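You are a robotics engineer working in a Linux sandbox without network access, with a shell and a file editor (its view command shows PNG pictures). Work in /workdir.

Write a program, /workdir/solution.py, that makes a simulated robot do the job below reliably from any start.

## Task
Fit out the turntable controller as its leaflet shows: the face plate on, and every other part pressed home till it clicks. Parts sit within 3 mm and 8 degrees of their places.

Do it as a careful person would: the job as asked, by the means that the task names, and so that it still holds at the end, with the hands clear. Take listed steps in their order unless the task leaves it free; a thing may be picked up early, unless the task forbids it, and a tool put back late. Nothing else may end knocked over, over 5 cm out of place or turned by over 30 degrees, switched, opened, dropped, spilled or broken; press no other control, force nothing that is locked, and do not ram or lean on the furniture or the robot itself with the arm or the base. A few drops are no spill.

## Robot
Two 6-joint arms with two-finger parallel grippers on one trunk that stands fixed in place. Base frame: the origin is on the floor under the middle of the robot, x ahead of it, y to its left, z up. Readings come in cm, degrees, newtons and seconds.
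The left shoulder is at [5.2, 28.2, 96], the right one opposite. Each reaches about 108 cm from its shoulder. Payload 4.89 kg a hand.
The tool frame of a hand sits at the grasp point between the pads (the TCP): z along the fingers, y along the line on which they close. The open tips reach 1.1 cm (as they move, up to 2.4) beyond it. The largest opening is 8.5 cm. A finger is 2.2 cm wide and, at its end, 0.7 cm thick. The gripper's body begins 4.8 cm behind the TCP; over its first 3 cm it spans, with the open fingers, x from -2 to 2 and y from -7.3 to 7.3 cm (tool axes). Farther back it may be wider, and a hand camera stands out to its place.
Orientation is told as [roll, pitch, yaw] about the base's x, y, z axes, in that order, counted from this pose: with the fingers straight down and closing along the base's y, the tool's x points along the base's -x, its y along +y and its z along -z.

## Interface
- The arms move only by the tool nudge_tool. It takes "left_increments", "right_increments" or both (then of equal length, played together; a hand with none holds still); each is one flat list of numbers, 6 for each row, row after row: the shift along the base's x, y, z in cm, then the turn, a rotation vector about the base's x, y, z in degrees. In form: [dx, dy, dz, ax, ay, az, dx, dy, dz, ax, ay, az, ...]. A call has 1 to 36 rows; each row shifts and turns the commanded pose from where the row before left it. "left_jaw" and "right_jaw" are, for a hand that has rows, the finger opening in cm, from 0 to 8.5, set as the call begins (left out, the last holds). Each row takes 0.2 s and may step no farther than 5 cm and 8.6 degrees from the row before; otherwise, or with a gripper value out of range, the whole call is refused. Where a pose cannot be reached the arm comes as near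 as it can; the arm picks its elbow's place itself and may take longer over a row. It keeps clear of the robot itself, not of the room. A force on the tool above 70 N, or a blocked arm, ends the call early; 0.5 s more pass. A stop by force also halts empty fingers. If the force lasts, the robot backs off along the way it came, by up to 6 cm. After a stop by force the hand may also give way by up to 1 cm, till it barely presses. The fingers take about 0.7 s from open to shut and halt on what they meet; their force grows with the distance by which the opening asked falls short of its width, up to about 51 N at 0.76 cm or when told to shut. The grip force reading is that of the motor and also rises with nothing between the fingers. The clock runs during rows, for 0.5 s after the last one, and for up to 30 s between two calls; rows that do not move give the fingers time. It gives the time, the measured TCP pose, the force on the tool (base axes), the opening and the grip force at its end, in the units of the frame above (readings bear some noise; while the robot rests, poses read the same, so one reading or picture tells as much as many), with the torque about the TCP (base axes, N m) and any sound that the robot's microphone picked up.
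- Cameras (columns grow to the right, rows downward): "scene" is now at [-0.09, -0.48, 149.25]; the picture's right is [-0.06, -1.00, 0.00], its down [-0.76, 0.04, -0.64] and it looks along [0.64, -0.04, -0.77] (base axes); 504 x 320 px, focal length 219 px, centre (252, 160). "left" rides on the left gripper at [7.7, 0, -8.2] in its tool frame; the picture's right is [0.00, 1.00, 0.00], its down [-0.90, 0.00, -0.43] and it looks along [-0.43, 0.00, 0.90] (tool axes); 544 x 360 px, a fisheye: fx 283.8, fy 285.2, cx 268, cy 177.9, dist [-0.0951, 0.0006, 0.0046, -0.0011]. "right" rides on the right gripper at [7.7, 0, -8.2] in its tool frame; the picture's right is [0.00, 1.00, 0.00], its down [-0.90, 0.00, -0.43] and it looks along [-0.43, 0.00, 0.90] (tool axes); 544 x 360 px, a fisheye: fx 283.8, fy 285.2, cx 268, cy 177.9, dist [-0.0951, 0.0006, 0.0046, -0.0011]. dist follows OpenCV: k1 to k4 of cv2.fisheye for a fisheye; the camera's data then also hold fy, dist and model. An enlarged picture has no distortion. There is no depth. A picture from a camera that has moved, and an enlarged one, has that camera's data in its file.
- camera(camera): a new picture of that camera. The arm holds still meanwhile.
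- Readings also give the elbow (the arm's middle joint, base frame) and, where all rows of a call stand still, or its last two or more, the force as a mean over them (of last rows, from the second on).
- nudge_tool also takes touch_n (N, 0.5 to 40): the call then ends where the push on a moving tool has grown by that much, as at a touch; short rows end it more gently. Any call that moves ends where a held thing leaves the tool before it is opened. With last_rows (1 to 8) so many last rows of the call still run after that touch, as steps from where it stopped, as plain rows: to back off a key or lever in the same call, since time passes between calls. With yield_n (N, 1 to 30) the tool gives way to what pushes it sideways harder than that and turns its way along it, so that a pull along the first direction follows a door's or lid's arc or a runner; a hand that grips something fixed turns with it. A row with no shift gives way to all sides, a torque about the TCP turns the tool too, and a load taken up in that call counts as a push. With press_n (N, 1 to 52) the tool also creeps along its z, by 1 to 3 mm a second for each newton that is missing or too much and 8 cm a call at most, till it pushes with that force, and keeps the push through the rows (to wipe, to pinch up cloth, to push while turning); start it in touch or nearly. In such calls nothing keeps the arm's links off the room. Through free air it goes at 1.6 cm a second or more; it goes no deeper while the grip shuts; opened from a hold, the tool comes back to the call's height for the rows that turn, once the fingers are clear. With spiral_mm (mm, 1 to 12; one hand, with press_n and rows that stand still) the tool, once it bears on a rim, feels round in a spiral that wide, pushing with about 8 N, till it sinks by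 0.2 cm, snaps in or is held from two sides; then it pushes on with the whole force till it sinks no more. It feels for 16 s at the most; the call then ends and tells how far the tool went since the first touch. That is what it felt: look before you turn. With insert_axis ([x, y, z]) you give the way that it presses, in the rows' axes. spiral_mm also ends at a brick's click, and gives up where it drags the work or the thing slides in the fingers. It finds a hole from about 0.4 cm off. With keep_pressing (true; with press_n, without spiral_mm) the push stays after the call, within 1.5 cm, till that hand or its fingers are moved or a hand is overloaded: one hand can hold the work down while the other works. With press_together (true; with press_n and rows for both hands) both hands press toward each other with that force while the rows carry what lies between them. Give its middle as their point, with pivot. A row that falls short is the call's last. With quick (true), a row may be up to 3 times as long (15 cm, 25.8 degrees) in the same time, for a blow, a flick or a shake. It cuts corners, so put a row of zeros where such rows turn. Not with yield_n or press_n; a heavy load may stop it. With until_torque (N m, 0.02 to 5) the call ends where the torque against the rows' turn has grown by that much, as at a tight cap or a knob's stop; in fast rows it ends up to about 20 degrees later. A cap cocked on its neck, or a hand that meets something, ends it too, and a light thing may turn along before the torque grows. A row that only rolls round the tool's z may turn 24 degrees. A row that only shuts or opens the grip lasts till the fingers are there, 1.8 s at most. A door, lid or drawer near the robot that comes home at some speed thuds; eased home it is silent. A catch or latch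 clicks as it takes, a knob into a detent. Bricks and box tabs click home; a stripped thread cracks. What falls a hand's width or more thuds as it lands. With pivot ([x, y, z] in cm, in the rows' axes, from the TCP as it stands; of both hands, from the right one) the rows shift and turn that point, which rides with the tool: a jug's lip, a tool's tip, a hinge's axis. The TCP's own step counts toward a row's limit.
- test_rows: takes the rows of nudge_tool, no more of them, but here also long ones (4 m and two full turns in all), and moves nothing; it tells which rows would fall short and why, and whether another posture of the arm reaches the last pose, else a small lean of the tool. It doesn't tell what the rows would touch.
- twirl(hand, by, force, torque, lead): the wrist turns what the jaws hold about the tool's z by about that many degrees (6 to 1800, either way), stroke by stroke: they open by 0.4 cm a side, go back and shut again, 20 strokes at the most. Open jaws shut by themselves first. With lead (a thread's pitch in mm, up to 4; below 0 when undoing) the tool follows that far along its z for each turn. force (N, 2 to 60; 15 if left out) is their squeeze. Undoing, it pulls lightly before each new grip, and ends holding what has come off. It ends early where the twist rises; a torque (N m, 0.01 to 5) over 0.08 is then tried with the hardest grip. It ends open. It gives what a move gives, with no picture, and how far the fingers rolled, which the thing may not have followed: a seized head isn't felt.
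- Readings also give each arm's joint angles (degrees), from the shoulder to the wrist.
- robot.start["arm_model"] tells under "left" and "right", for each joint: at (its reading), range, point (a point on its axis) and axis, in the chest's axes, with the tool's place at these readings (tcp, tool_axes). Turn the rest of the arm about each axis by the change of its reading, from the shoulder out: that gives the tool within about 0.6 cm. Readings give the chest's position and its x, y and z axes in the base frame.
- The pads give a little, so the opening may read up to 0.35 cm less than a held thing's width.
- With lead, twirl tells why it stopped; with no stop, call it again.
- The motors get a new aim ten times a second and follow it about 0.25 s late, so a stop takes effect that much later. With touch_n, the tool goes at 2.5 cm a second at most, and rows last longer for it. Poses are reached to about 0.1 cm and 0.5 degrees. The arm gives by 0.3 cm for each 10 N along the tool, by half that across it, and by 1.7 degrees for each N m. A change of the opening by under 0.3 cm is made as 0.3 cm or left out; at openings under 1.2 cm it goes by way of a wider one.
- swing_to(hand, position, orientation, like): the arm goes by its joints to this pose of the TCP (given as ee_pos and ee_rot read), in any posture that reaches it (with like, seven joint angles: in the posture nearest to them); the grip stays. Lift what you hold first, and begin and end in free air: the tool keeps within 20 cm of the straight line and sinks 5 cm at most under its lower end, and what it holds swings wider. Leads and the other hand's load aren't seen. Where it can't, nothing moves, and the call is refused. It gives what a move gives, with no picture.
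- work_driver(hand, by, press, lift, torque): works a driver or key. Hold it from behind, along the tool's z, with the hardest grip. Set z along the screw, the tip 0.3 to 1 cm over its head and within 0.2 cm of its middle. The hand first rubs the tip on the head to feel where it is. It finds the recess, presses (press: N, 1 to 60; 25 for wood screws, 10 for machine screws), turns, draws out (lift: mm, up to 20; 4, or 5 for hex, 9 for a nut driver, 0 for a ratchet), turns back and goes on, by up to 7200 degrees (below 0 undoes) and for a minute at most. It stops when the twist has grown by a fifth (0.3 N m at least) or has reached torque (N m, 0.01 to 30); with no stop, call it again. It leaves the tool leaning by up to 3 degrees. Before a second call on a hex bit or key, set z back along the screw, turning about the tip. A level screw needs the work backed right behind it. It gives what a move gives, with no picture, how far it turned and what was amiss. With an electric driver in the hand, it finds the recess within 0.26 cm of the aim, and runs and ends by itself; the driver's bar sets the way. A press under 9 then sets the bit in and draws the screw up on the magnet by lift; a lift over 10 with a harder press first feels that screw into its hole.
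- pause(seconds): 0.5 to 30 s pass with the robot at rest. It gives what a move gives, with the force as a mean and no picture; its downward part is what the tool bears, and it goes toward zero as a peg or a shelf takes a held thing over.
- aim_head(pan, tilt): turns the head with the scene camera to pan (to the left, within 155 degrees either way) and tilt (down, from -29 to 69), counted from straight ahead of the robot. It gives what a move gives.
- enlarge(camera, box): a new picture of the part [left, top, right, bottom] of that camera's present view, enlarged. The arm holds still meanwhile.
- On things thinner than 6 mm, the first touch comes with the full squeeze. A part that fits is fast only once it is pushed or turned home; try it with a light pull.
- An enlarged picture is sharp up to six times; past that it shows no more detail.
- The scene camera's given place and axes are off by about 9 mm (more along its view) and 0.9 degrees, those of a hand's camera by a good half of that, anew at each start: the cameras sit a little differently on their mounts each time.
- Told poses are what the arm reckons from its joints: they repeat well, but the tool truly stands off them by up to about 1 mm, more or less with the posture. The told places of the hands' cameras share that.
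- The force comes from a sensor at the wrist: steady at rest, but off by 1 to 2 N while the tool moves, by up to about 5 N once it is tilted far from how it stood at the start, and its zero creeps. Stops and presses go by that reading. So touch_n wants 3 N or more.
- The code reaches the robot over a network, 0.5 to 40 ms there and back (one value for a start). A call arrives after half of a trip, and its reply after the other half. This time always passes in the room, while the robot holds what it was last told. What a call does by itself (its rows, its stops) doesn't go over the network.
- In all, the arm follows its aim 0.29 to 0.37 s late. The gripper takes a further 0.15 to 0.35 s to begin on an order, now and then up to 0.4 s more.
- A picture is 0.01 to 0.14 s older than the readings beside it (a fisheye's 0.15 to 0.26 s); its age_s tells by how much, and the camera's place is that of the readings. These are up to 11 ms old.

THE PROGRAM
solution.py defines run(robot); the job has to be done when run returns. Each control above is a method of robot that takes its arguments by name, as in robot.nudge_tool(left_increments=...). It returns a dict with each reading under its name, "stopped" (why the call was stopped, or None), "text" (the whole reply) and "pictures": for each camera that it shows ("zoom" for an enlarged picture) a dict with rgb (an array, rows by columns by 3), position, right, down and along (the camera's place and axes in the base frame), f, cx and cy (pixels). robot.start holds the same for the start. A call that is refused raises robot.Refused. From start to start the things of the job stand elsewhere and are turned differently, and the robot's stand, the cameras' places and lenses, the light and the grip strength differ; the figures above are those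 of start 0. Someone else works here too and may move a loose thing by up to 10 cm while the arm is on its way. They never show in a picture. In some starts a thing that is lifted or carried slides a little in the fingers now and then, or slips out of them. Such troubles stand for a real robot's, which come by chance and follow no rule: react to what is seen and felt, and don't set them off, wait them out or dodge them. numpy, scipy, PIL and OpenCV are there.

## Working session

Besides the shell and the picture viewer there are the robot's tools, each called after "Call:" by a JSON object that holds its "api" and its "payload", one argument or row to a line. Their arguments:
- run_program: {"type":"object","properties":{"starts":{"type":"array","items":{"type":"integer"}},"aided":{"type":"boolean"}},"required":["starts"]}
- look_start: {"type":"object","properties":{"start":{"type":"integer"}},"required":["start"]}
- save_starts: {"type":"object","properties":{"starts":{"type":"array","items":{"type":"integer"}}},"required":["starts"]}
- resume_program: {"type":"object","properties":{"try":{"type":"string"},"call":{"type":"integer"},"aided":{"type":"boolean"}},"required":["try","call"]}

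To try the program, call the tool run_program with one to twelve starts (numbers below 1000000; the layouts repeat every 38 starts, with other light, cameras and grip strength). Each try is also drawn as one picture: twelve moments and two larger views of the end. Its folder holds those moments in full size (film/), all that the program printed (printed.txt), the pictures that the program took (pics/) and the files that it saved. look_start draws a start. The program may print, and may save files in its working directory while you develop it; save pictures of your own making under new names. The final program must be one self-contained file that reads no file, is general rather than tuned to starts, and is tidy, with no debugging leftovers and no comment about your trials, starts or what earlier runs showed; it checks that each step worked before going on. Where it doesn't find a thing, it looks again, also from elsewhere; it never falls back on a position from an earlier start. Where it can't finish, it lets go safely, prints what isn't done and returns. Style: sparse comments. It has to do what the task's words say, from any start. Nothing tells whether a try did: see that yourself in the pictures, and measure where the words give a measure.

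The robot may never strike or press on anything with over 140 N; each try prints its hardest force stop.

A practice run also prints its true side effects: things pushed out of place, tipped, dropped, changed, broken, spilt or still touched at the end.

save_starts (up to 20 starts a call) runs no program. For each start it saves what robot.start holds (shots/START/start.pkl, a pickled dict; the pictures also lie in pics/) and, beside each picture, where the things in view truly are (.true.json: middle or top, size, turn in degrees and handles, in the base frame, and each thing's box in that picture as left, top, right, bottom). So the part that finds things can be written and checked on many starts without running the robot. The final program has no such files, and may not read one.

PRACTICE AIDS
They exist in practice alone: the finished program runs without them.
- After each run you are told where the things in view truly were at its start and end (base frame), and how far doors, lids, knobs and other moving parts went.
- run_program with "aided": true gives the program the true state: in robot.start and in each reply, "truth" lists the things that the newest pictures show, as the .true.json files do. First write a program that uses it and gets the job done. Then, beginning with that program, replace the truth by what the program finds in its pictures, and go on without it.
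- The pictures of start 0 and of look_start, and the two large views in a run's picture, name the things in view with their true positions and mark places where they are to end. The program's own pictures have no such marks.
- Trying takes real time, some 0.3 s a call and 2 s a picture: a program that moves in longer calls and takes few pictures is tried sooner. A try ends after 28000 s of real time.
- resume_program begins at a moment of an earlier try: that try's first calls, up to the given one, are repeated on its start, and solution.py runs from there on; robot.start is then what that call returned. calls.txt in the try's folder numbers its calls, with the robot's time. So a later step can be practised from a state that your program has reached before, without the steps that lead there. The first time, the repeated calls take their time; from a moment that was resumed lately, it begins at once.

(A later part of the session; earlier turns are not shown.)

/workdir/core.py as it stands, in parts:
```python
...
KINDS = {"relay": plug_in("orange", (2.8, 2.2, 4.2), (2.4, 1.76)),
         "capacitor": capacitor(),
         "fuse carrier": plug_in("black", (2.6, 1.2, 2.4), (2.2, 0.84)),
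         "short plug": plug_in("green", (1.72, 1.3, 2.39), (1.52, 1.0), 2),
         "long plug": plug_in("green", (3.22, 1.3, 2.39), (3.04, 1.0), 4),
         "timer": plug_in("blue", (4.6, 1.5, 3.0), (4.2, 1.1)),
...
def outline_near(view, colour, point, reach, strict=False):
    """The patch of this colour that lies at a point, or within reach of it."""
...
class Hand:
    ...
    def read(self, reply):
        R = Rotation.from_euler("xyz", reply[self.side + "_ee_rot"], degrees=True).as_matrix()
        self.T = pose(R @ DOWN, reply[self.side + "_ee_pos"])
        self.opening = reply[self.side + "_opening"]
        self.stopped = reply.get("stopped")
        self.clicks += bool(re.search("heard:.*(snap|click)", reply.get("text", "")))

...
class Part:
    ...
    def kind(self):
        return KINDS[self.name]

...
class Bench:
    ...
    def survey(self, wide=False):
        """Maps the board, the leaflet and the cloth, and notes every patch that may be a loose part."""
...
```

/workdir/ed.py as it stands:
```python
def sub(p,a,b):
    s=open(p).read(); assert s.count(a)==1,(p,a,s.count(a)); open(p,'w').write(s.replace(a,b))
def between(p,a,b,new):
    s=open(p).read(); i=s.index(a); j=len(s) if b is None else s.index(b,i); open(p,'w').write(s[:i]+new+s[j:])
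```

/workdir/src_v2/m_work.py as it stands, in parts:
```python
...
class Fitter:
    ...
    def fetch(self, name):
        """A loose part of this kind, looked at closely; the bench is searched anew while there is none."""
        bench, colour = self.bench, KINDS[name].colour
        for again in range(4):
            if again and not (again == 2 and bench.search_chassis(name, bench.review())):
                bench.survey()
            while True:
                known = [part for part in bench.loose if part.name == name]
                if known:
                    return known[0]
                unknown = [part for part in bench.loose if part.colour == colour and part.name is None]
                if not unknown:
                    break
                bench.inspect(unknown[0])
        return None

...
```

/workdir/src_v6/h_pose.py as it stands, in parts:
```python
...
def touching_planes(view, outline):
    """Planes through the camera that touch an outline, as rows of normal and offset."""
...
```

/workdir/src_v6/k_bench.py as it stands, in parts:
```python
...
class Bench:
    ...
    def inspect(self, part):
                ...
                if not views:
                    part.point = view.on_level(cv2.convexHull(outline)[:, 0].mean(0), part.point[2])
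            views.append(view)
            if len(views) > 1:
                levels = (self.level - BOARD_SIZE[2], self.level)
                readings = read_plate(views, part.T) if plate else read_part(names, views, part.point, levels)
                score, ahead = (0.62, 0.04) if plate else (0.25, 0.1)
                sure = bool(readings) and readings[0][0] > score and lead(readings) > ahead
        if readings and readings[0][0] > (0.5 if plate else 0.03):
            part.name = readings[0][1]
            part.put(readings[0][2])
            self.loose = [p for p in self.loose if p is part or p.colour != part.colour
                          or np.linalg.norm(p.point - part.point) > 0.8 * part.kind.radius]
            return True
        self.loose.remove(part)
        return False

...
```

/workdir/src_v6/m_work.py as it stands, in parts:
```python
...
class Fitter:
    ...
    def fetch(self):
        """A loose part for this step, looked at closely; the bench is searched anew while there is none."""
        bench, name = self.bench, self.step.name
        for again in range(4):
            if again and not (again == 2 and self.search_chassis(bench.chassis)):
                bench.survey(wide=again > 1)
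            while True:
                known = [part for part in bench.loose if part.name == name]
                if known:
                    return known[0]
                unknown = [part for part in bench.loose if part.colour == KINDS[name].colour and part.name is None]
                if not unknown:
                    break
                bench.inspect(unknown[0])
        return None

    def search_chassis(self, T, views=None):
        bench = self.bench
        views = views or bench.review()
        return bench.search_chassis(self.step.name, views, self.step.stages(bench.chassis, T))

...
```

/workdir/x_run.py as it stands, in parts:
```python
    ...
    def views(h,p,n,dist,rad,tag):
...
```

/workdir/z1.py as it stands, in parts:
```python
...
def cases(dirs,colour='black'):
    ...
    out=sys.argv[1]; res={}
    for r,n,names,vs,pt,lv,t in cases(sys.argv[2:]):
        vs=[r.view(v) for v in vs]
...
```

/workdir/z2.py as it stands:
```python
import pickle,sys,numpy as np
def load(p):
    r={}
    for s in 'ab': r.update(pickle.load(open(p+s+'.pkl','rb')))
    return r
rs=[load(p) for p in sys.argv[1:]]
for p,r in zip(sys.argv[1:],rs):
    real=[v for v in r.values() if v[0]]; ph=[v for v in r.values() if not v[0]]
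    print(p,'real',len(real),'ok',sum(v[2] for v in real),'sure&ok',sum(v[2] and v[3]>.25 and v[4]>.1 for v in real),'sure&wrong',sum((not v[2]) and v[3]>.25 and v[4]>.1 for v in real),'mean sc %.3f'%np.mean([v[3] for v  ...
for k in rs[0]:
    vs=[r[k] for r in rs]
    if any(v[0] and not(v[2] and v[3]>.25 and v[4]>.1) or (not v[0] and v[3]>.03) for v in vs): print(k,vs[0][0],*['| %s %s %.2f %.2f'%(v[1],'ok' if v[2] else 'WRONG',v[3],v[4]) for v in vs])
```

View /workdir/pics/m.png

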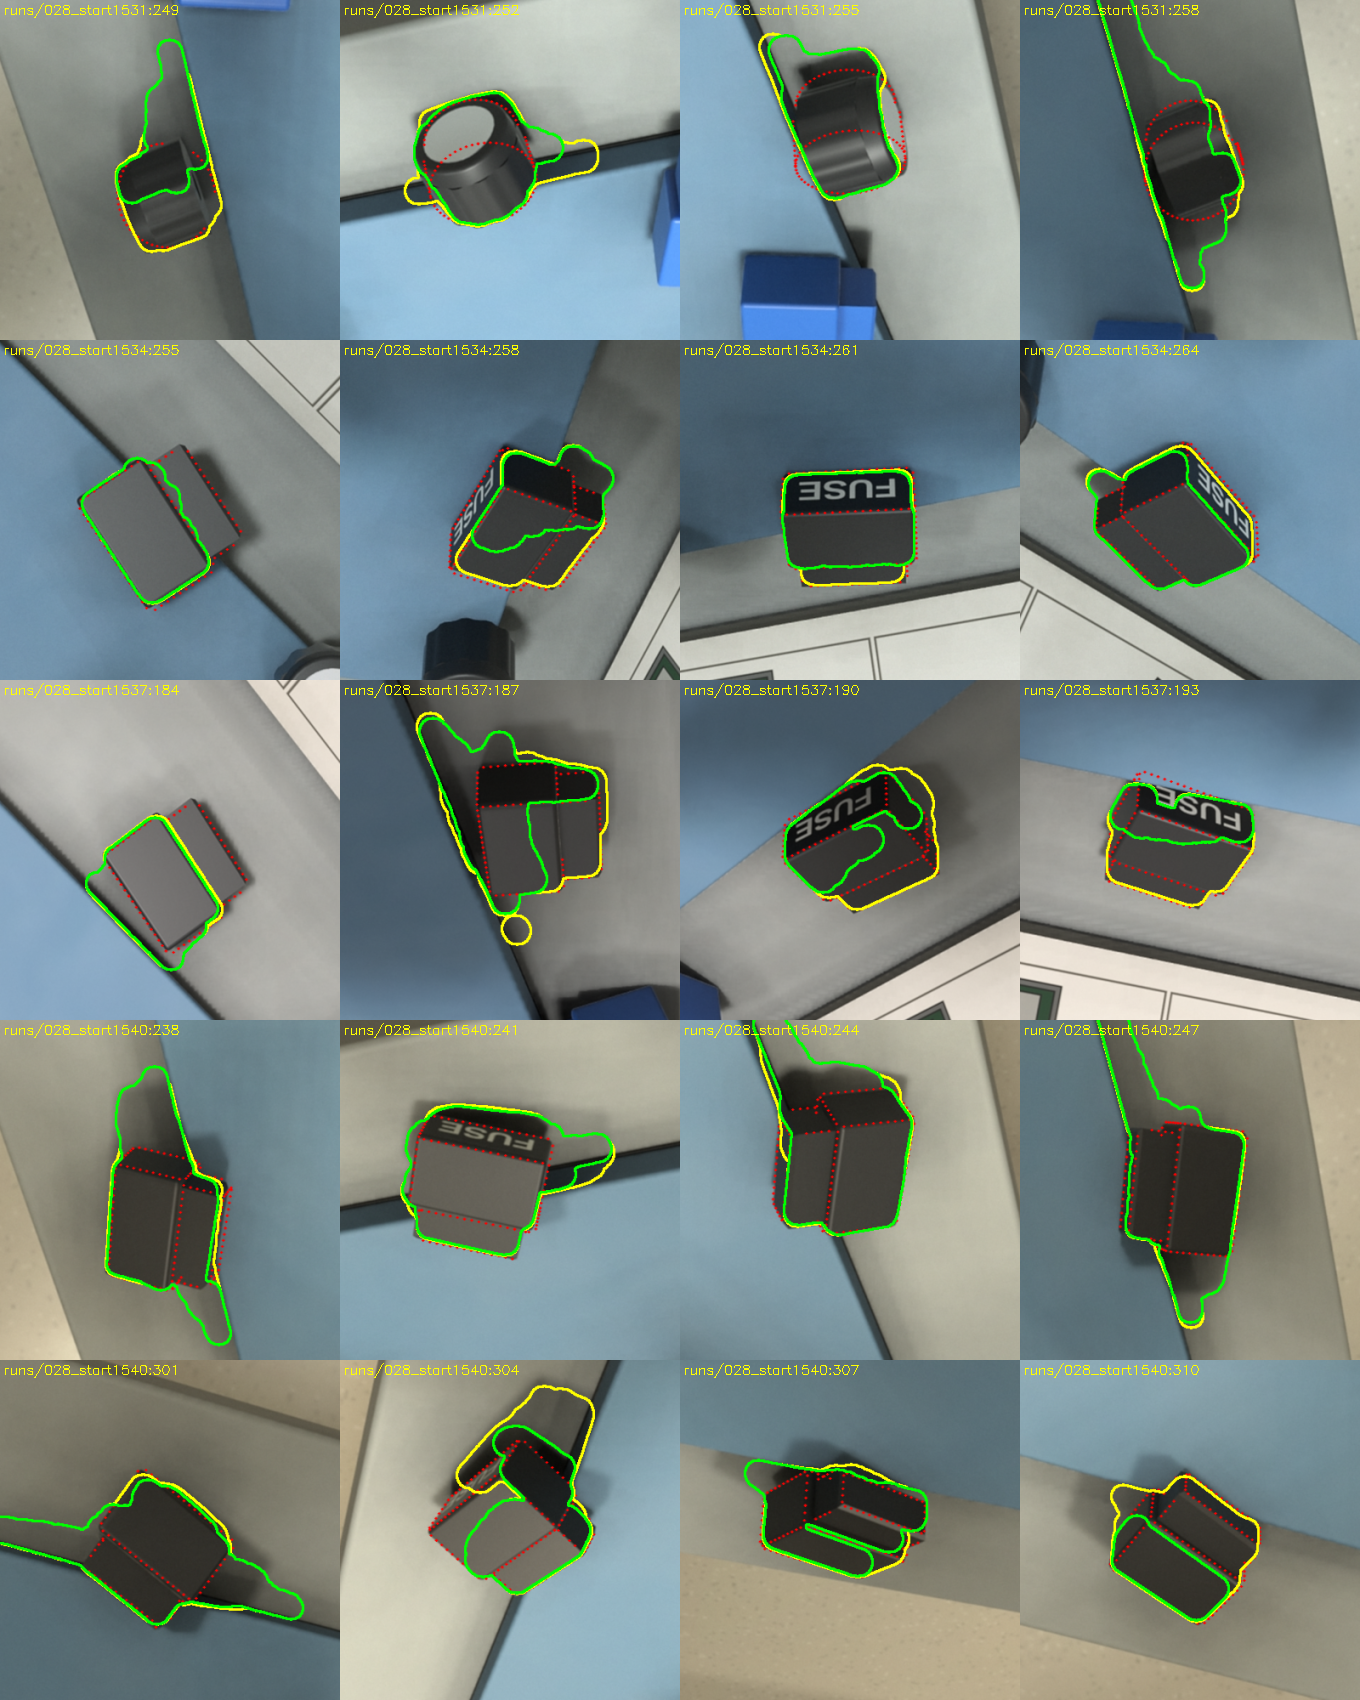

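```bash
cd /workdir && cp -r src src_v7 && cat src/c_view.py && python3 - <<'E'
from ed import *
between('src/h_pose.py','    bounds = []\n','    readings = []','''    outlines = [[outline_near(v, colour, point, 1.5, strict) for v in views]
                for strict in ((False, True) if colour == "black" or fallen else (False,))]
    planes = [{n: touching_planes(views[n], o) for n, o in enumerate(row) if o is not None} for row in outlines]
    spared = [None, *range(len(views))] if len(views) > 2 else [None]
    bounds = [[p for n, p in row.items() if n != out] for row in planes for out in spared]
    bounds = [np.vstack(rows) for rows in bounds if len(rows) > 1 and sum(map(len, rows)) > 12]
''')
E
python3 build.py; time (OMP_NUM_THREADS=1 python3 z1.py b1a.pkl runs/027_* & OMP_NUM_THREADS=1 python3 z1.py b1b.pkl runs/028_*; wait); python3 z2.py b0 b1
```

```text
# ---------------------------------------------------------------- matching shapes to pictures

def told_camera(picture):
    axes = np.column_stack([picture["right"], picture["down"], picture["along"]])
    return pose(Rotation.from_matrix(axes).as_matrix(), picture["position"])


class View:
    """An undistorted picture, where it was taken from, and the solids that block it."""

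    def __init__(self, picture, correction=np.eye(4), blockers=(), cast=np.zeros(2)):
        self.rgb = np.ascontiguousarray(picture["rgb"])
        self.soft = cv2.GaussianBlur(self.rgb.astype(np.float32), (0, 0), 0.9)
        self.cast = cast
        self.f = picture["f"]
        self.centre = np.array([picture["cx"], picture["cy"]]) - 0.5
        self.size = np.array(self.rgb.shape[1::-1])
        self.told = told_camera(picture)
        self.T = self.told @ correction
        self.blockers = list(blockers)
        self.news = None

    @property
    def eye(self):
        return self.T[:3, 3]

    def within(self, T):
        """The same view, told in the frame that stands at pose T."""
        view, R = copy.copy(self), T[:3, :3]
        view.T = inverse(T) @ self.T
        view.blockers = [np.column_stack([s[:, :3] @ R, s[:, 3] - s[:, :3] @ T[:3, 3]]) for s in self.blockers]
        return view

    def local(self, points):
        return (np.asarray(points, float) - self.eye) @ self.T[:3, :3]

    def project(self, points):
        q = self.local(points)
        return self.centre + self.f * q[..., :2] / np.maximum(q[..., 2:], 1e-3)

    def rays(self, pixels):
        q = (np.asarray(pixels, float) - self.centre) / self.f
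        return unit(np.concatenate([q, np.ones_like(q[..., :1])], -1) @ self.T[:3, :3].T)

    def on_level(self, pixels, z):
        d = self.rays(pixels)
        return self.eye + d * (z - self.eye[2]) / np.minimum(d[..., 2:], -1e-3)

    def shows(self, pixels, border=3):
        return ((pixels > border) & (pixels < self.size - 1 - border)).all(-1)

    def scale(self, point):
        return self.f / max(self.local(point)[2], 1.0)

    def unblocked(self):
        grid = np.stack(np.meshgrid(*(spaced(0, n, 8) for n in self.size)), -1)
        covered = hidden(self.eye + 20 * self.rays(grid.reshape(-1, 2)), self.eye, self.blockers)
        return cv2.resize(np.float32(~covered).reshape(grid.shape[:2]), tuple(self.size.tolist()))

    def sample(self, pixels, image=None):
        px = np.asarray(pixels, np.float32)
        return cv2.remap(self.soft if image is None else image, px[..., 0], px[..., 1],
                         cv2.INTER_LINEAR, borderMode=cv2.BORDER_REPLICATE)


class Edges:
    """A shape's visible edges in one view, with the picture's contrast across each."""

    def __init__(self, shape, T, view, reach, judge=None):
        rows, points, across = shape.outline(carry(inverse(T), view.eye))
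        world = carry(T, points)
        pixels = view.project(world)
        keep = view.shows(pixels) & ~hidden(world, view.eye, view.blockers)
        self.view, self.rows, self.points = view, rows[keep], points[keep]
        self.pixels = pixels[keep]
        if not keep.any():
            return
        ray = unit(world[keep] - view.eye)
        out = across[keep] @ T[:3, :3].T
        along = view.project(world[keep] + 0.01 * np.cross(ray, out)) - self.pixels
        self.normal = unit(along[:, ::-1] * [1, -1])
        self.normal[((view.project(world[keep] + 0.01 * out) - self.pixels) * self.normal).sum(1) < 0] *= -1
        stride = max(1.0, reach / 14)
        steps = np.arange(-int(reach / stride) - 2, int(reach / stride) + 3) * stride
        line = self.pixels[:, None] + steps[None, :, None] * self.normal[:, None]
        side = 2.0 * self.normal[:, None, ::-1] * [1, -1]
        colour = (view.sample(line - side) + view.sample(line) + view.sample(line + side)) / 3
        change = np.linalg.norm(colour[:, 2:] - colour[:, :-2], axis=2)
        change /= np.sqrt(colour[:, 1:-1].mean(2) / 128 + 0.1)
        low, mid, high = change[:, :-2], change[:, 1:-1], change[:, 2:]
        peak = (mid > low) & (mid >= high) & view.shows(line[:, 2:-2], 1)
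        self.offset = steps[2:-2] + stride * 0.5 * (low - high) / np.minimum(low - 2 * mid + high, -1e-6) * peak
        self.strength = peak * mid ** 2 / (mid ** 2 + 14.0 ** 2)
        if judge:
            self.strength *= judge(self, colour)

    def pull(self, pixels, sigma):
        """For edges now at these pixels: the way to the likeliest match, and how sure it is."""
        gap = self.offset - ((pixels - self.pixels) * self.normal).sum(1)[:, None]
        weight = self.strength * np.exp(-0.5 * (gap / sigma) ** 2)
        total = weight.sum(1)
        return (weight * gap).sum(1) / (total + 1e-9), total / (total + 0.25), weight.max(1)


def match(shape, T, views, sigmas, give=(2.0, 20.0), anchor=None, judge=None):
    """Moves pose T till the shape's edges lie on the pictures' edges.

    sigmas: the search widths in cm, round by round. give: how far the pose may stray from the
    anchor, in cm and degrees (one value each, or one for each of the base's axes).
    Returns the pose and the share of its edges that the pictures bear out.
    """
    anchor = T if anchor is None else anchor
    stiffness = 1 / np.concatenate([np.broadcast_to(give[0], 3), np.radians(np.broadcast_to(give[1], 3))]) ** 2
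    support = []
    for sigma in sigmas:
        widths = [max(sigma * v.scale(T[:3, 3]), 0.9) for v in views]
        found = [(Edges(shape, T, v, 2.5 * w + 1, judge), w) for v, w in zip(views, widths)]
        for _ in range(3):
            stray = np.concatenate([anchor[:3, 3] - T[:3, 3], np.radians(turn_between(T, anchor))])
            H, g, support = np.diag(stiffness), stiffness * stray, []
            for edges, width in found:
                if not len(edges.rows):
                    continue
                view, world = edges.view, carry(T, edges.points)
                gap, sure, best = edges.pull(view.project(world), width)
                q = view.local(world)
                slope = np.column_stack([edges.normal, -(edges.normal * q[:, :2]).sum(1) / q[:, 2]])
                slope = (slope * view.f / q[:, 2:]) @ view.T[:3, :3].T
                J = np.hstack([slope, np.cross(world - T[:3, 3], slope)])
                w = sure / (2 * width) ** 2
                H, g = H + (J.T * w) @ J, g + J.T @ (w * gap)
                support.append(best)
            d = np.linalg.solve(H, g)
            T = pose(cv2.Rodrigues(d[3:])[0] @ T[:3, :3], T[:3, 3] + d[:3])
    return T, float(np.concatenate(support).mean()) if support else 0.0

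b0 real 127 ok 111 sure&ok 102 sure&wrong 0 mean sc 0.470 phantoms 37 accepted 0
b1 real 127 ok 118 sure&ok 109 sure&wrong 0 mean sc 0.495 phantoms 37 accepted 0
('runs/027_start1520', 537, 2) knob | knob WRONG -0.41 0.04 | knob WRONG -0.41 0.04
('runs/027_start1526', 186, 2) fuse carrier | fuse carrier ok 0.10 0.04 | fuse carrier ok 0.10 0.04
('runs/027_start1527', 733, 2) knob | fuse carrier WRONG -0.33 0.05 | fuse carrier WRONG -0.33 0.05
('runs/027_start1530', 174, 2) fuse carrier | fuse carrier WRONG 0.12 0.20 | fuse carrier WRONG 0.12 0.20
('runs/028_start1531', 173, 2) fuse carrier | fuse carrier WRONG 0.02 0.05 | fuse carrier WRONG 0.02 0.05
('runs/028_start1531', 258, 2) knob | knob ok 0.02 0.01 | knob ok 0.02 0.01
('runs/028_start1531', 258, 3) knob | knob WRONG 0.03 0.03 | knob ok 0.50 0.38
('runs/028_start1531', 258, 4) knob | knob WRONG -0.07 0.13 | knob ok 0.38 0.34
('runs/028_start1534', 264, 2) fuse carrier | knob WRONG 0.12 0.01 | knob WRONG 0.12 0.01
('runs/028_start1534', 264, 3) fuse carrier | knob WRONG 0.07 0.01 | fuse carrier ok 0.30 0.15
('runs/028_start1534', 264, 4) fuse carrier | fuse carrier ok 0.21 0.23 | fuse carrier ok 0.25 0.18
('runs/028_start1537', 193, 2) fuse carrier | fuse carrier WRONG 0.10 0.14 | fuse carrier WRONG 0.10 0.14
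('runs/028_start1537', 193, 3) fuse carrier | fuse carrier WRONG 0.03 0.10 | fuse carrier ok 0.18 0.05
('runs/028_start1537', 193, 4) fuse carrier | fuse carrier ok 0.22 0.37 | fuse carrier ok 0.26 0.23
('runs/028_start1539', 331, 2) knob | knob ok 0.23 0.19 | knob ok 0.23 0.19
('runs/028_start1539', 343, 2) fuse carrier | knob WRONG 0.21 0.04 | knob WRONG 0.21 0.04
('runs/028_start1539', 343, 3) fuse carrier | knob WRONG 0.11 0.08 | fuse carrier ok 0.58 0.42
('runs/028_start1539', 343, 4) fuse carrier | knob WRONG 0.07 0.05 | fuse carrier ok 0.50 0.40
('runs/028_start1540', 247, 2) fuse carrier | fuse carrier ok 0.08 0.31 | fuse carrier ok 0.08 0.31
('runs/028_start1540', 247, 3) fuse carrier | fuse carrier ok -0.01 0.20 | fuse carrier ok 0.03 0.19
('runs/028_start1540', 247, 4) fuse carrier | fuse carrier ok -0.07 0.22 | fuse carrier ok -0.02 0.20
('runs/028_start1540', 310, 2) fuse carrier | knob WRONG -0.15 0.06 | knob WRONG -0.15 0.06
('runs/028_start1540', 310, 3) fuse carrier | knob WRONG -0.19 0.06 | fuse carrier ok 0.23 0.35
('runs/028_start1540', 310, 4) fuse carrier | fuse carrier ok 0.10 0.33 | fuse carrier ok 0.17 0.33
('runs/028_start1541', 303, 2) fuse carrier | knob WRONG 0.03 0.07 | knob WRONG 0.03 0.07
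real	1m12.511s
user	2m9.812s
sys	0m1.288s
```

```bash
cd /workdir && python3 - <<'E'
import pickle
for p in ('b0','b1'):
    r={}
    for s in 'ab': r.update(pickle.load(open(p+s+'.pkl','rb')))
    print(p,sorted([(round(float(v[3]),2),round(float(v[4]),2),k[2]) for k,v in r.items() if not v[0]],reverse=True)[:16])
E
python3 tr.py runs/028_start1540 230 420 | grep -v "^[0-9]* [0-9]* [lr][0-9]" | cut -c1-200 | head -70
```

```text
b0 [(-0.22, 0.06, 2), (-0.23, 0.14, 2), (-0.3, 0.03, 2), (-0.31, 0.1, 2), (-0.32, 0.1, 2), (-0.33, 0.05, 2), (-0.34, 0.04, 2), (-0.41, 0.05, 3), (-0.41, 0.03, 2), (-0.41, 0.01, 2), (-0.41, 0.0, 2), (-0.43, 0.07, 2), (-0.43, 0.02, 3), (-0.44, 0.05, 3), (-0.45, 0.0, 2), (-0.45, 0.0, 2)]
b1 [(-0.22, 0.06, 2), (-0.23, 0.14, 2), (-0.28, 0.02, 3), (-0.3, 0.03, 2), (-0.3, 0.01, 3), (-0.31, 0.1, 2), (-0.32, 0.1, 2), (-0.33, 0.05, 2), (-0.34, 0.04, 2), (-0.35, 0.04, 3), (-0.37, 0.01, 4), (-0.38, 0.05, 3), (-0.39, 0.04, 3), (-0.41, 0.03, 2), (-0.41, 0.01, 2), (-0.41, 0.0, 2)]
235   match assembly [ 0.02  0.02  0.01 -0.15  0.14  0.04] 0.67
235 NOTE check fuse carrier True False True (array([0.1 , 0.03, 2.8 ]), 0.67)
241   read fuse carrier sc 0.08 lead 0.31 tilt 114 [ 73.76 -34.04  75.15]
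244   read fuse carrier sc -0.01 lead 0.20 tilt 107 [ 73.77 -34.02  75.19]
247   read fuse carrier sc -0.07 lead 0.22 tilt 108 [ 73.8  -33.99  75.16]
235 247 inspect black [ 73.7 -33.8  75.5] False
256   read knob sc -0.57 lead 0.02 tilt 3 [100.69 -15.88  74.3 ]
259   read knob sc -0.75 lead 0.01 tilt 44 [100.99 -15.83  74.24]
247 259 inspect black [100.1 -15.9  75.5] False
259 268 inspect black [33.3  1.8 75.5] False
274   read knob sc 0.74 lead 0.59 tilt 0 [ 82.76 -33.31  75.81]
268 274 inspect black [ 82.4 -32.8  75.5] True
274 280 inspect black [ 49.  -15.4  75.5] False
298 MAP 15 []
304   read knob sc -0.15 lead 0.06 tilt 139 [ 72.99 -33.38  76.22]
307   read knob sc -0.19 lead 0.06 tilt 152 [ 73.74 -33.81  75.26]
310   read fuse carrier sc 0.10 lead 0.33 tilt 110 [ 73.76 -34.    75.23]
298 310 inspect black [ 73.5 -33.8  75.5] True
311 PLAN fuse carrier at [ 74.8 -33.6  75.6] tilt 110 ('right', 'lean 51/60', 'w 2.6', 'gape 4.3', 'board 0', array([ 88.3, -22. ,  74.9])) cpu 0.2
314   match fuse carrier [ 0.05 -0.04 -0.09 -1.36  1.49 -1.15] 0.71
314   overlap 0.74
314 314 confirm True
311 320 pick True
324 324 fits_at True
320 329 set_down None
330 PLAN fuse carrier at [ 88.3 -22.1  74.9] tilt 0 ('right', 'lean 0/0', 'w 1.2', 'gape 2.9', 'seat', array([ 76.9, -22.3,  77.7])) cpu 0.2
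334   match fuse carrier [ 0.08  0.09 -0.03 -0.08  0.79  0.34] 0.77
334   overlap 0.96
334 334 confirm True
330 340 pick True
344   match assembly [ 0.05  0.02  0.01 -0.17 -0.2  -0.02] 0.70
344 344 fits_at True
347   match assembly [-0.04 -0.01 -0.02  0.11  0.    0.03] 0.67
347 347 fits_at True
343 348 line_up 
340 354 insert True
364   match assembly [ 0.01 -0.01  0.   -0.22  0.    0.01] 0.66
364 NOTE check fuse carrier True False True (array([0.08, 0.04, 3.65]), 0.73)
370   read short plug sc 0.57 lead 0.45 tilt 90 [62.83 -3.35 75.54]
364 370 inspect green [62.8 -3.2 75.5] True
372 PLAN short plug at [63.8 -4.  75.5] tilt 90 ('right', 'lean 38/53', 'w 1.7', 'gape 3.4', 'board 0', array([65.7, -2.3, 74.9])) cpu 0.3
375   match short plug [-0.   -0.01 -0.03 -0.33  0.02 -0.06] 0.70
375   overlap 0.98
375 375 confirm True
372 381 pick True
385 385 fits_at True
381 390 set_down None
391 PLAN short plug at [65.7 -2.3 74.9] tilt 0 ('right', 'lean 0/0', 'w 1.3', 'gape 3.0', 'seat', array([80. , -7.8, 77.7])) cpu 0.2
395   match short plug [ 0.08 -0.03 -0.04  0.53  0.94  0.07] 0.69
395   overlap 0.98
395 395 confirm True
391 401 pick True
405   match assembly [ 0.01 -0.04  0.02 -0.28 -0.18  0.06] 0.66
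405 405 fits_at True
408   match assembly [-0.01  0.03  0.    0.04  0.04 -0.01] 0.60
408 408 fits_at True
404 409 line_up 
401 415 insert True
```

```bash
cd /workdir && python3 - <<'E'
from ed import *
sub('src/m_work.py','''        bench, name = self.bench, self.step.name
        for again in range(4):
            if again and not (again == 2 and self.search_chassis(bench.chassis)):
                bench.survey(wide=again > 1)
''','''        bench, name, colour = self.bench, self.step.name, self.step.kind.colour
        for again in range(4):
            if again and not (again == 2 and self.search_chassis(bench.chassis)):
                bench.loose = [part for part in bench.loose if part.colour != colour]
                bench.survey(wide=again > 1)
''')
sub('src/m_work.py','''part.colour == KINDS[name].colour and part.name is None]''','''part.colour == colour and part.name is None]''')
s=open('z1.py').read().replace("in cases(sys.argv[2:]):","in (c for col in os.environ.get('COL','black').split() for c in cases(sys.argv[2:],col)):")
open('z1.py','w').write(s)
E
python3 build.py; export COL="red orange green purple blue"; time (OMP_NUM_THREADS=1 python3 z1.py c1a.pkl runs/027_* & OMP_NUM_THREADS=1 python3 z1.py c1b.pkl runs/028_*; wait); python3 z2.py c1; python3 - <<'E'
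import pickle
for p in ('c1',):
    r={}
    for s in 'ab': r.update(pickle.load(open(p+s+'.pkl','rb')))
    print(p,sorted([(round(float(v[3]),2),round(float(v[4]),2),k[2],v[1]) for k,v in r.items() if not v[0]],reverse=True)[:16])
E
```

```text
c1 real 164 ok 164 sure&ok 149 sure&wrong 0 mean sc 0.558 phantoms 0 accepted 0
('runs/027_start1521', 137, 2) capacitor | capacitor ok 0.41 0.00
('runs/027_start1521', 137, 3) capacitor | capacitor ok 0.38 0.05
('runs/027_start1521', 137, 4) capacitor | capacitor ok 0.43 0.10
('runs/027_start1522', 190, 2) capacitor | capacitor ok 0.46 0.01
('runs/027_start1523', 118, 2) capacitor | capacitor ok 0.60 0.10
('runs/027_start1523', 118, 3) capacitor | capacitor ok 0.59 0.09
('runs/027_start1526', 116, 2) capacitor | capacitor ok 0.48 0.05
('runs/028_start1533', 679, 2) lens | lens ok 0.65 0.10
('runs/028_start1522', 118, 2) capacitor | capacitor ok 0.50 0.06
('runs/028_start1532', 168, 2) capacitor | capacitor ok 0.46 0.02
('runs/028_start1537', 116, 2) capacitor | capacitor ok 0.48 0.09
('runs/028_start1539', 116, 2) capacitor | capacitor ok 0.53 0.09
('runs/028_start1541', 125, 2) capacitor | capacitor ok 0.48 0.02
('runs/028_start1541', 125, 3) capacitor | capacitor ok 0.55 0.07
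('runs/028_start1541', 125, 4) capacitor | capacitor ok 0.43 0.05
c1 []
real	0m22.108s
user	0m40.442s
sys	0m1.224s
```

```bash
cd /workdir && python3 - <<'E'
from ed import *
sub('src/k_bench.py','(0.5 if plate else 0.03)','(0.5 if plate else -0.08)')
E
python3 build.py x_log.py x_job.py
```

```text
(no output)
```

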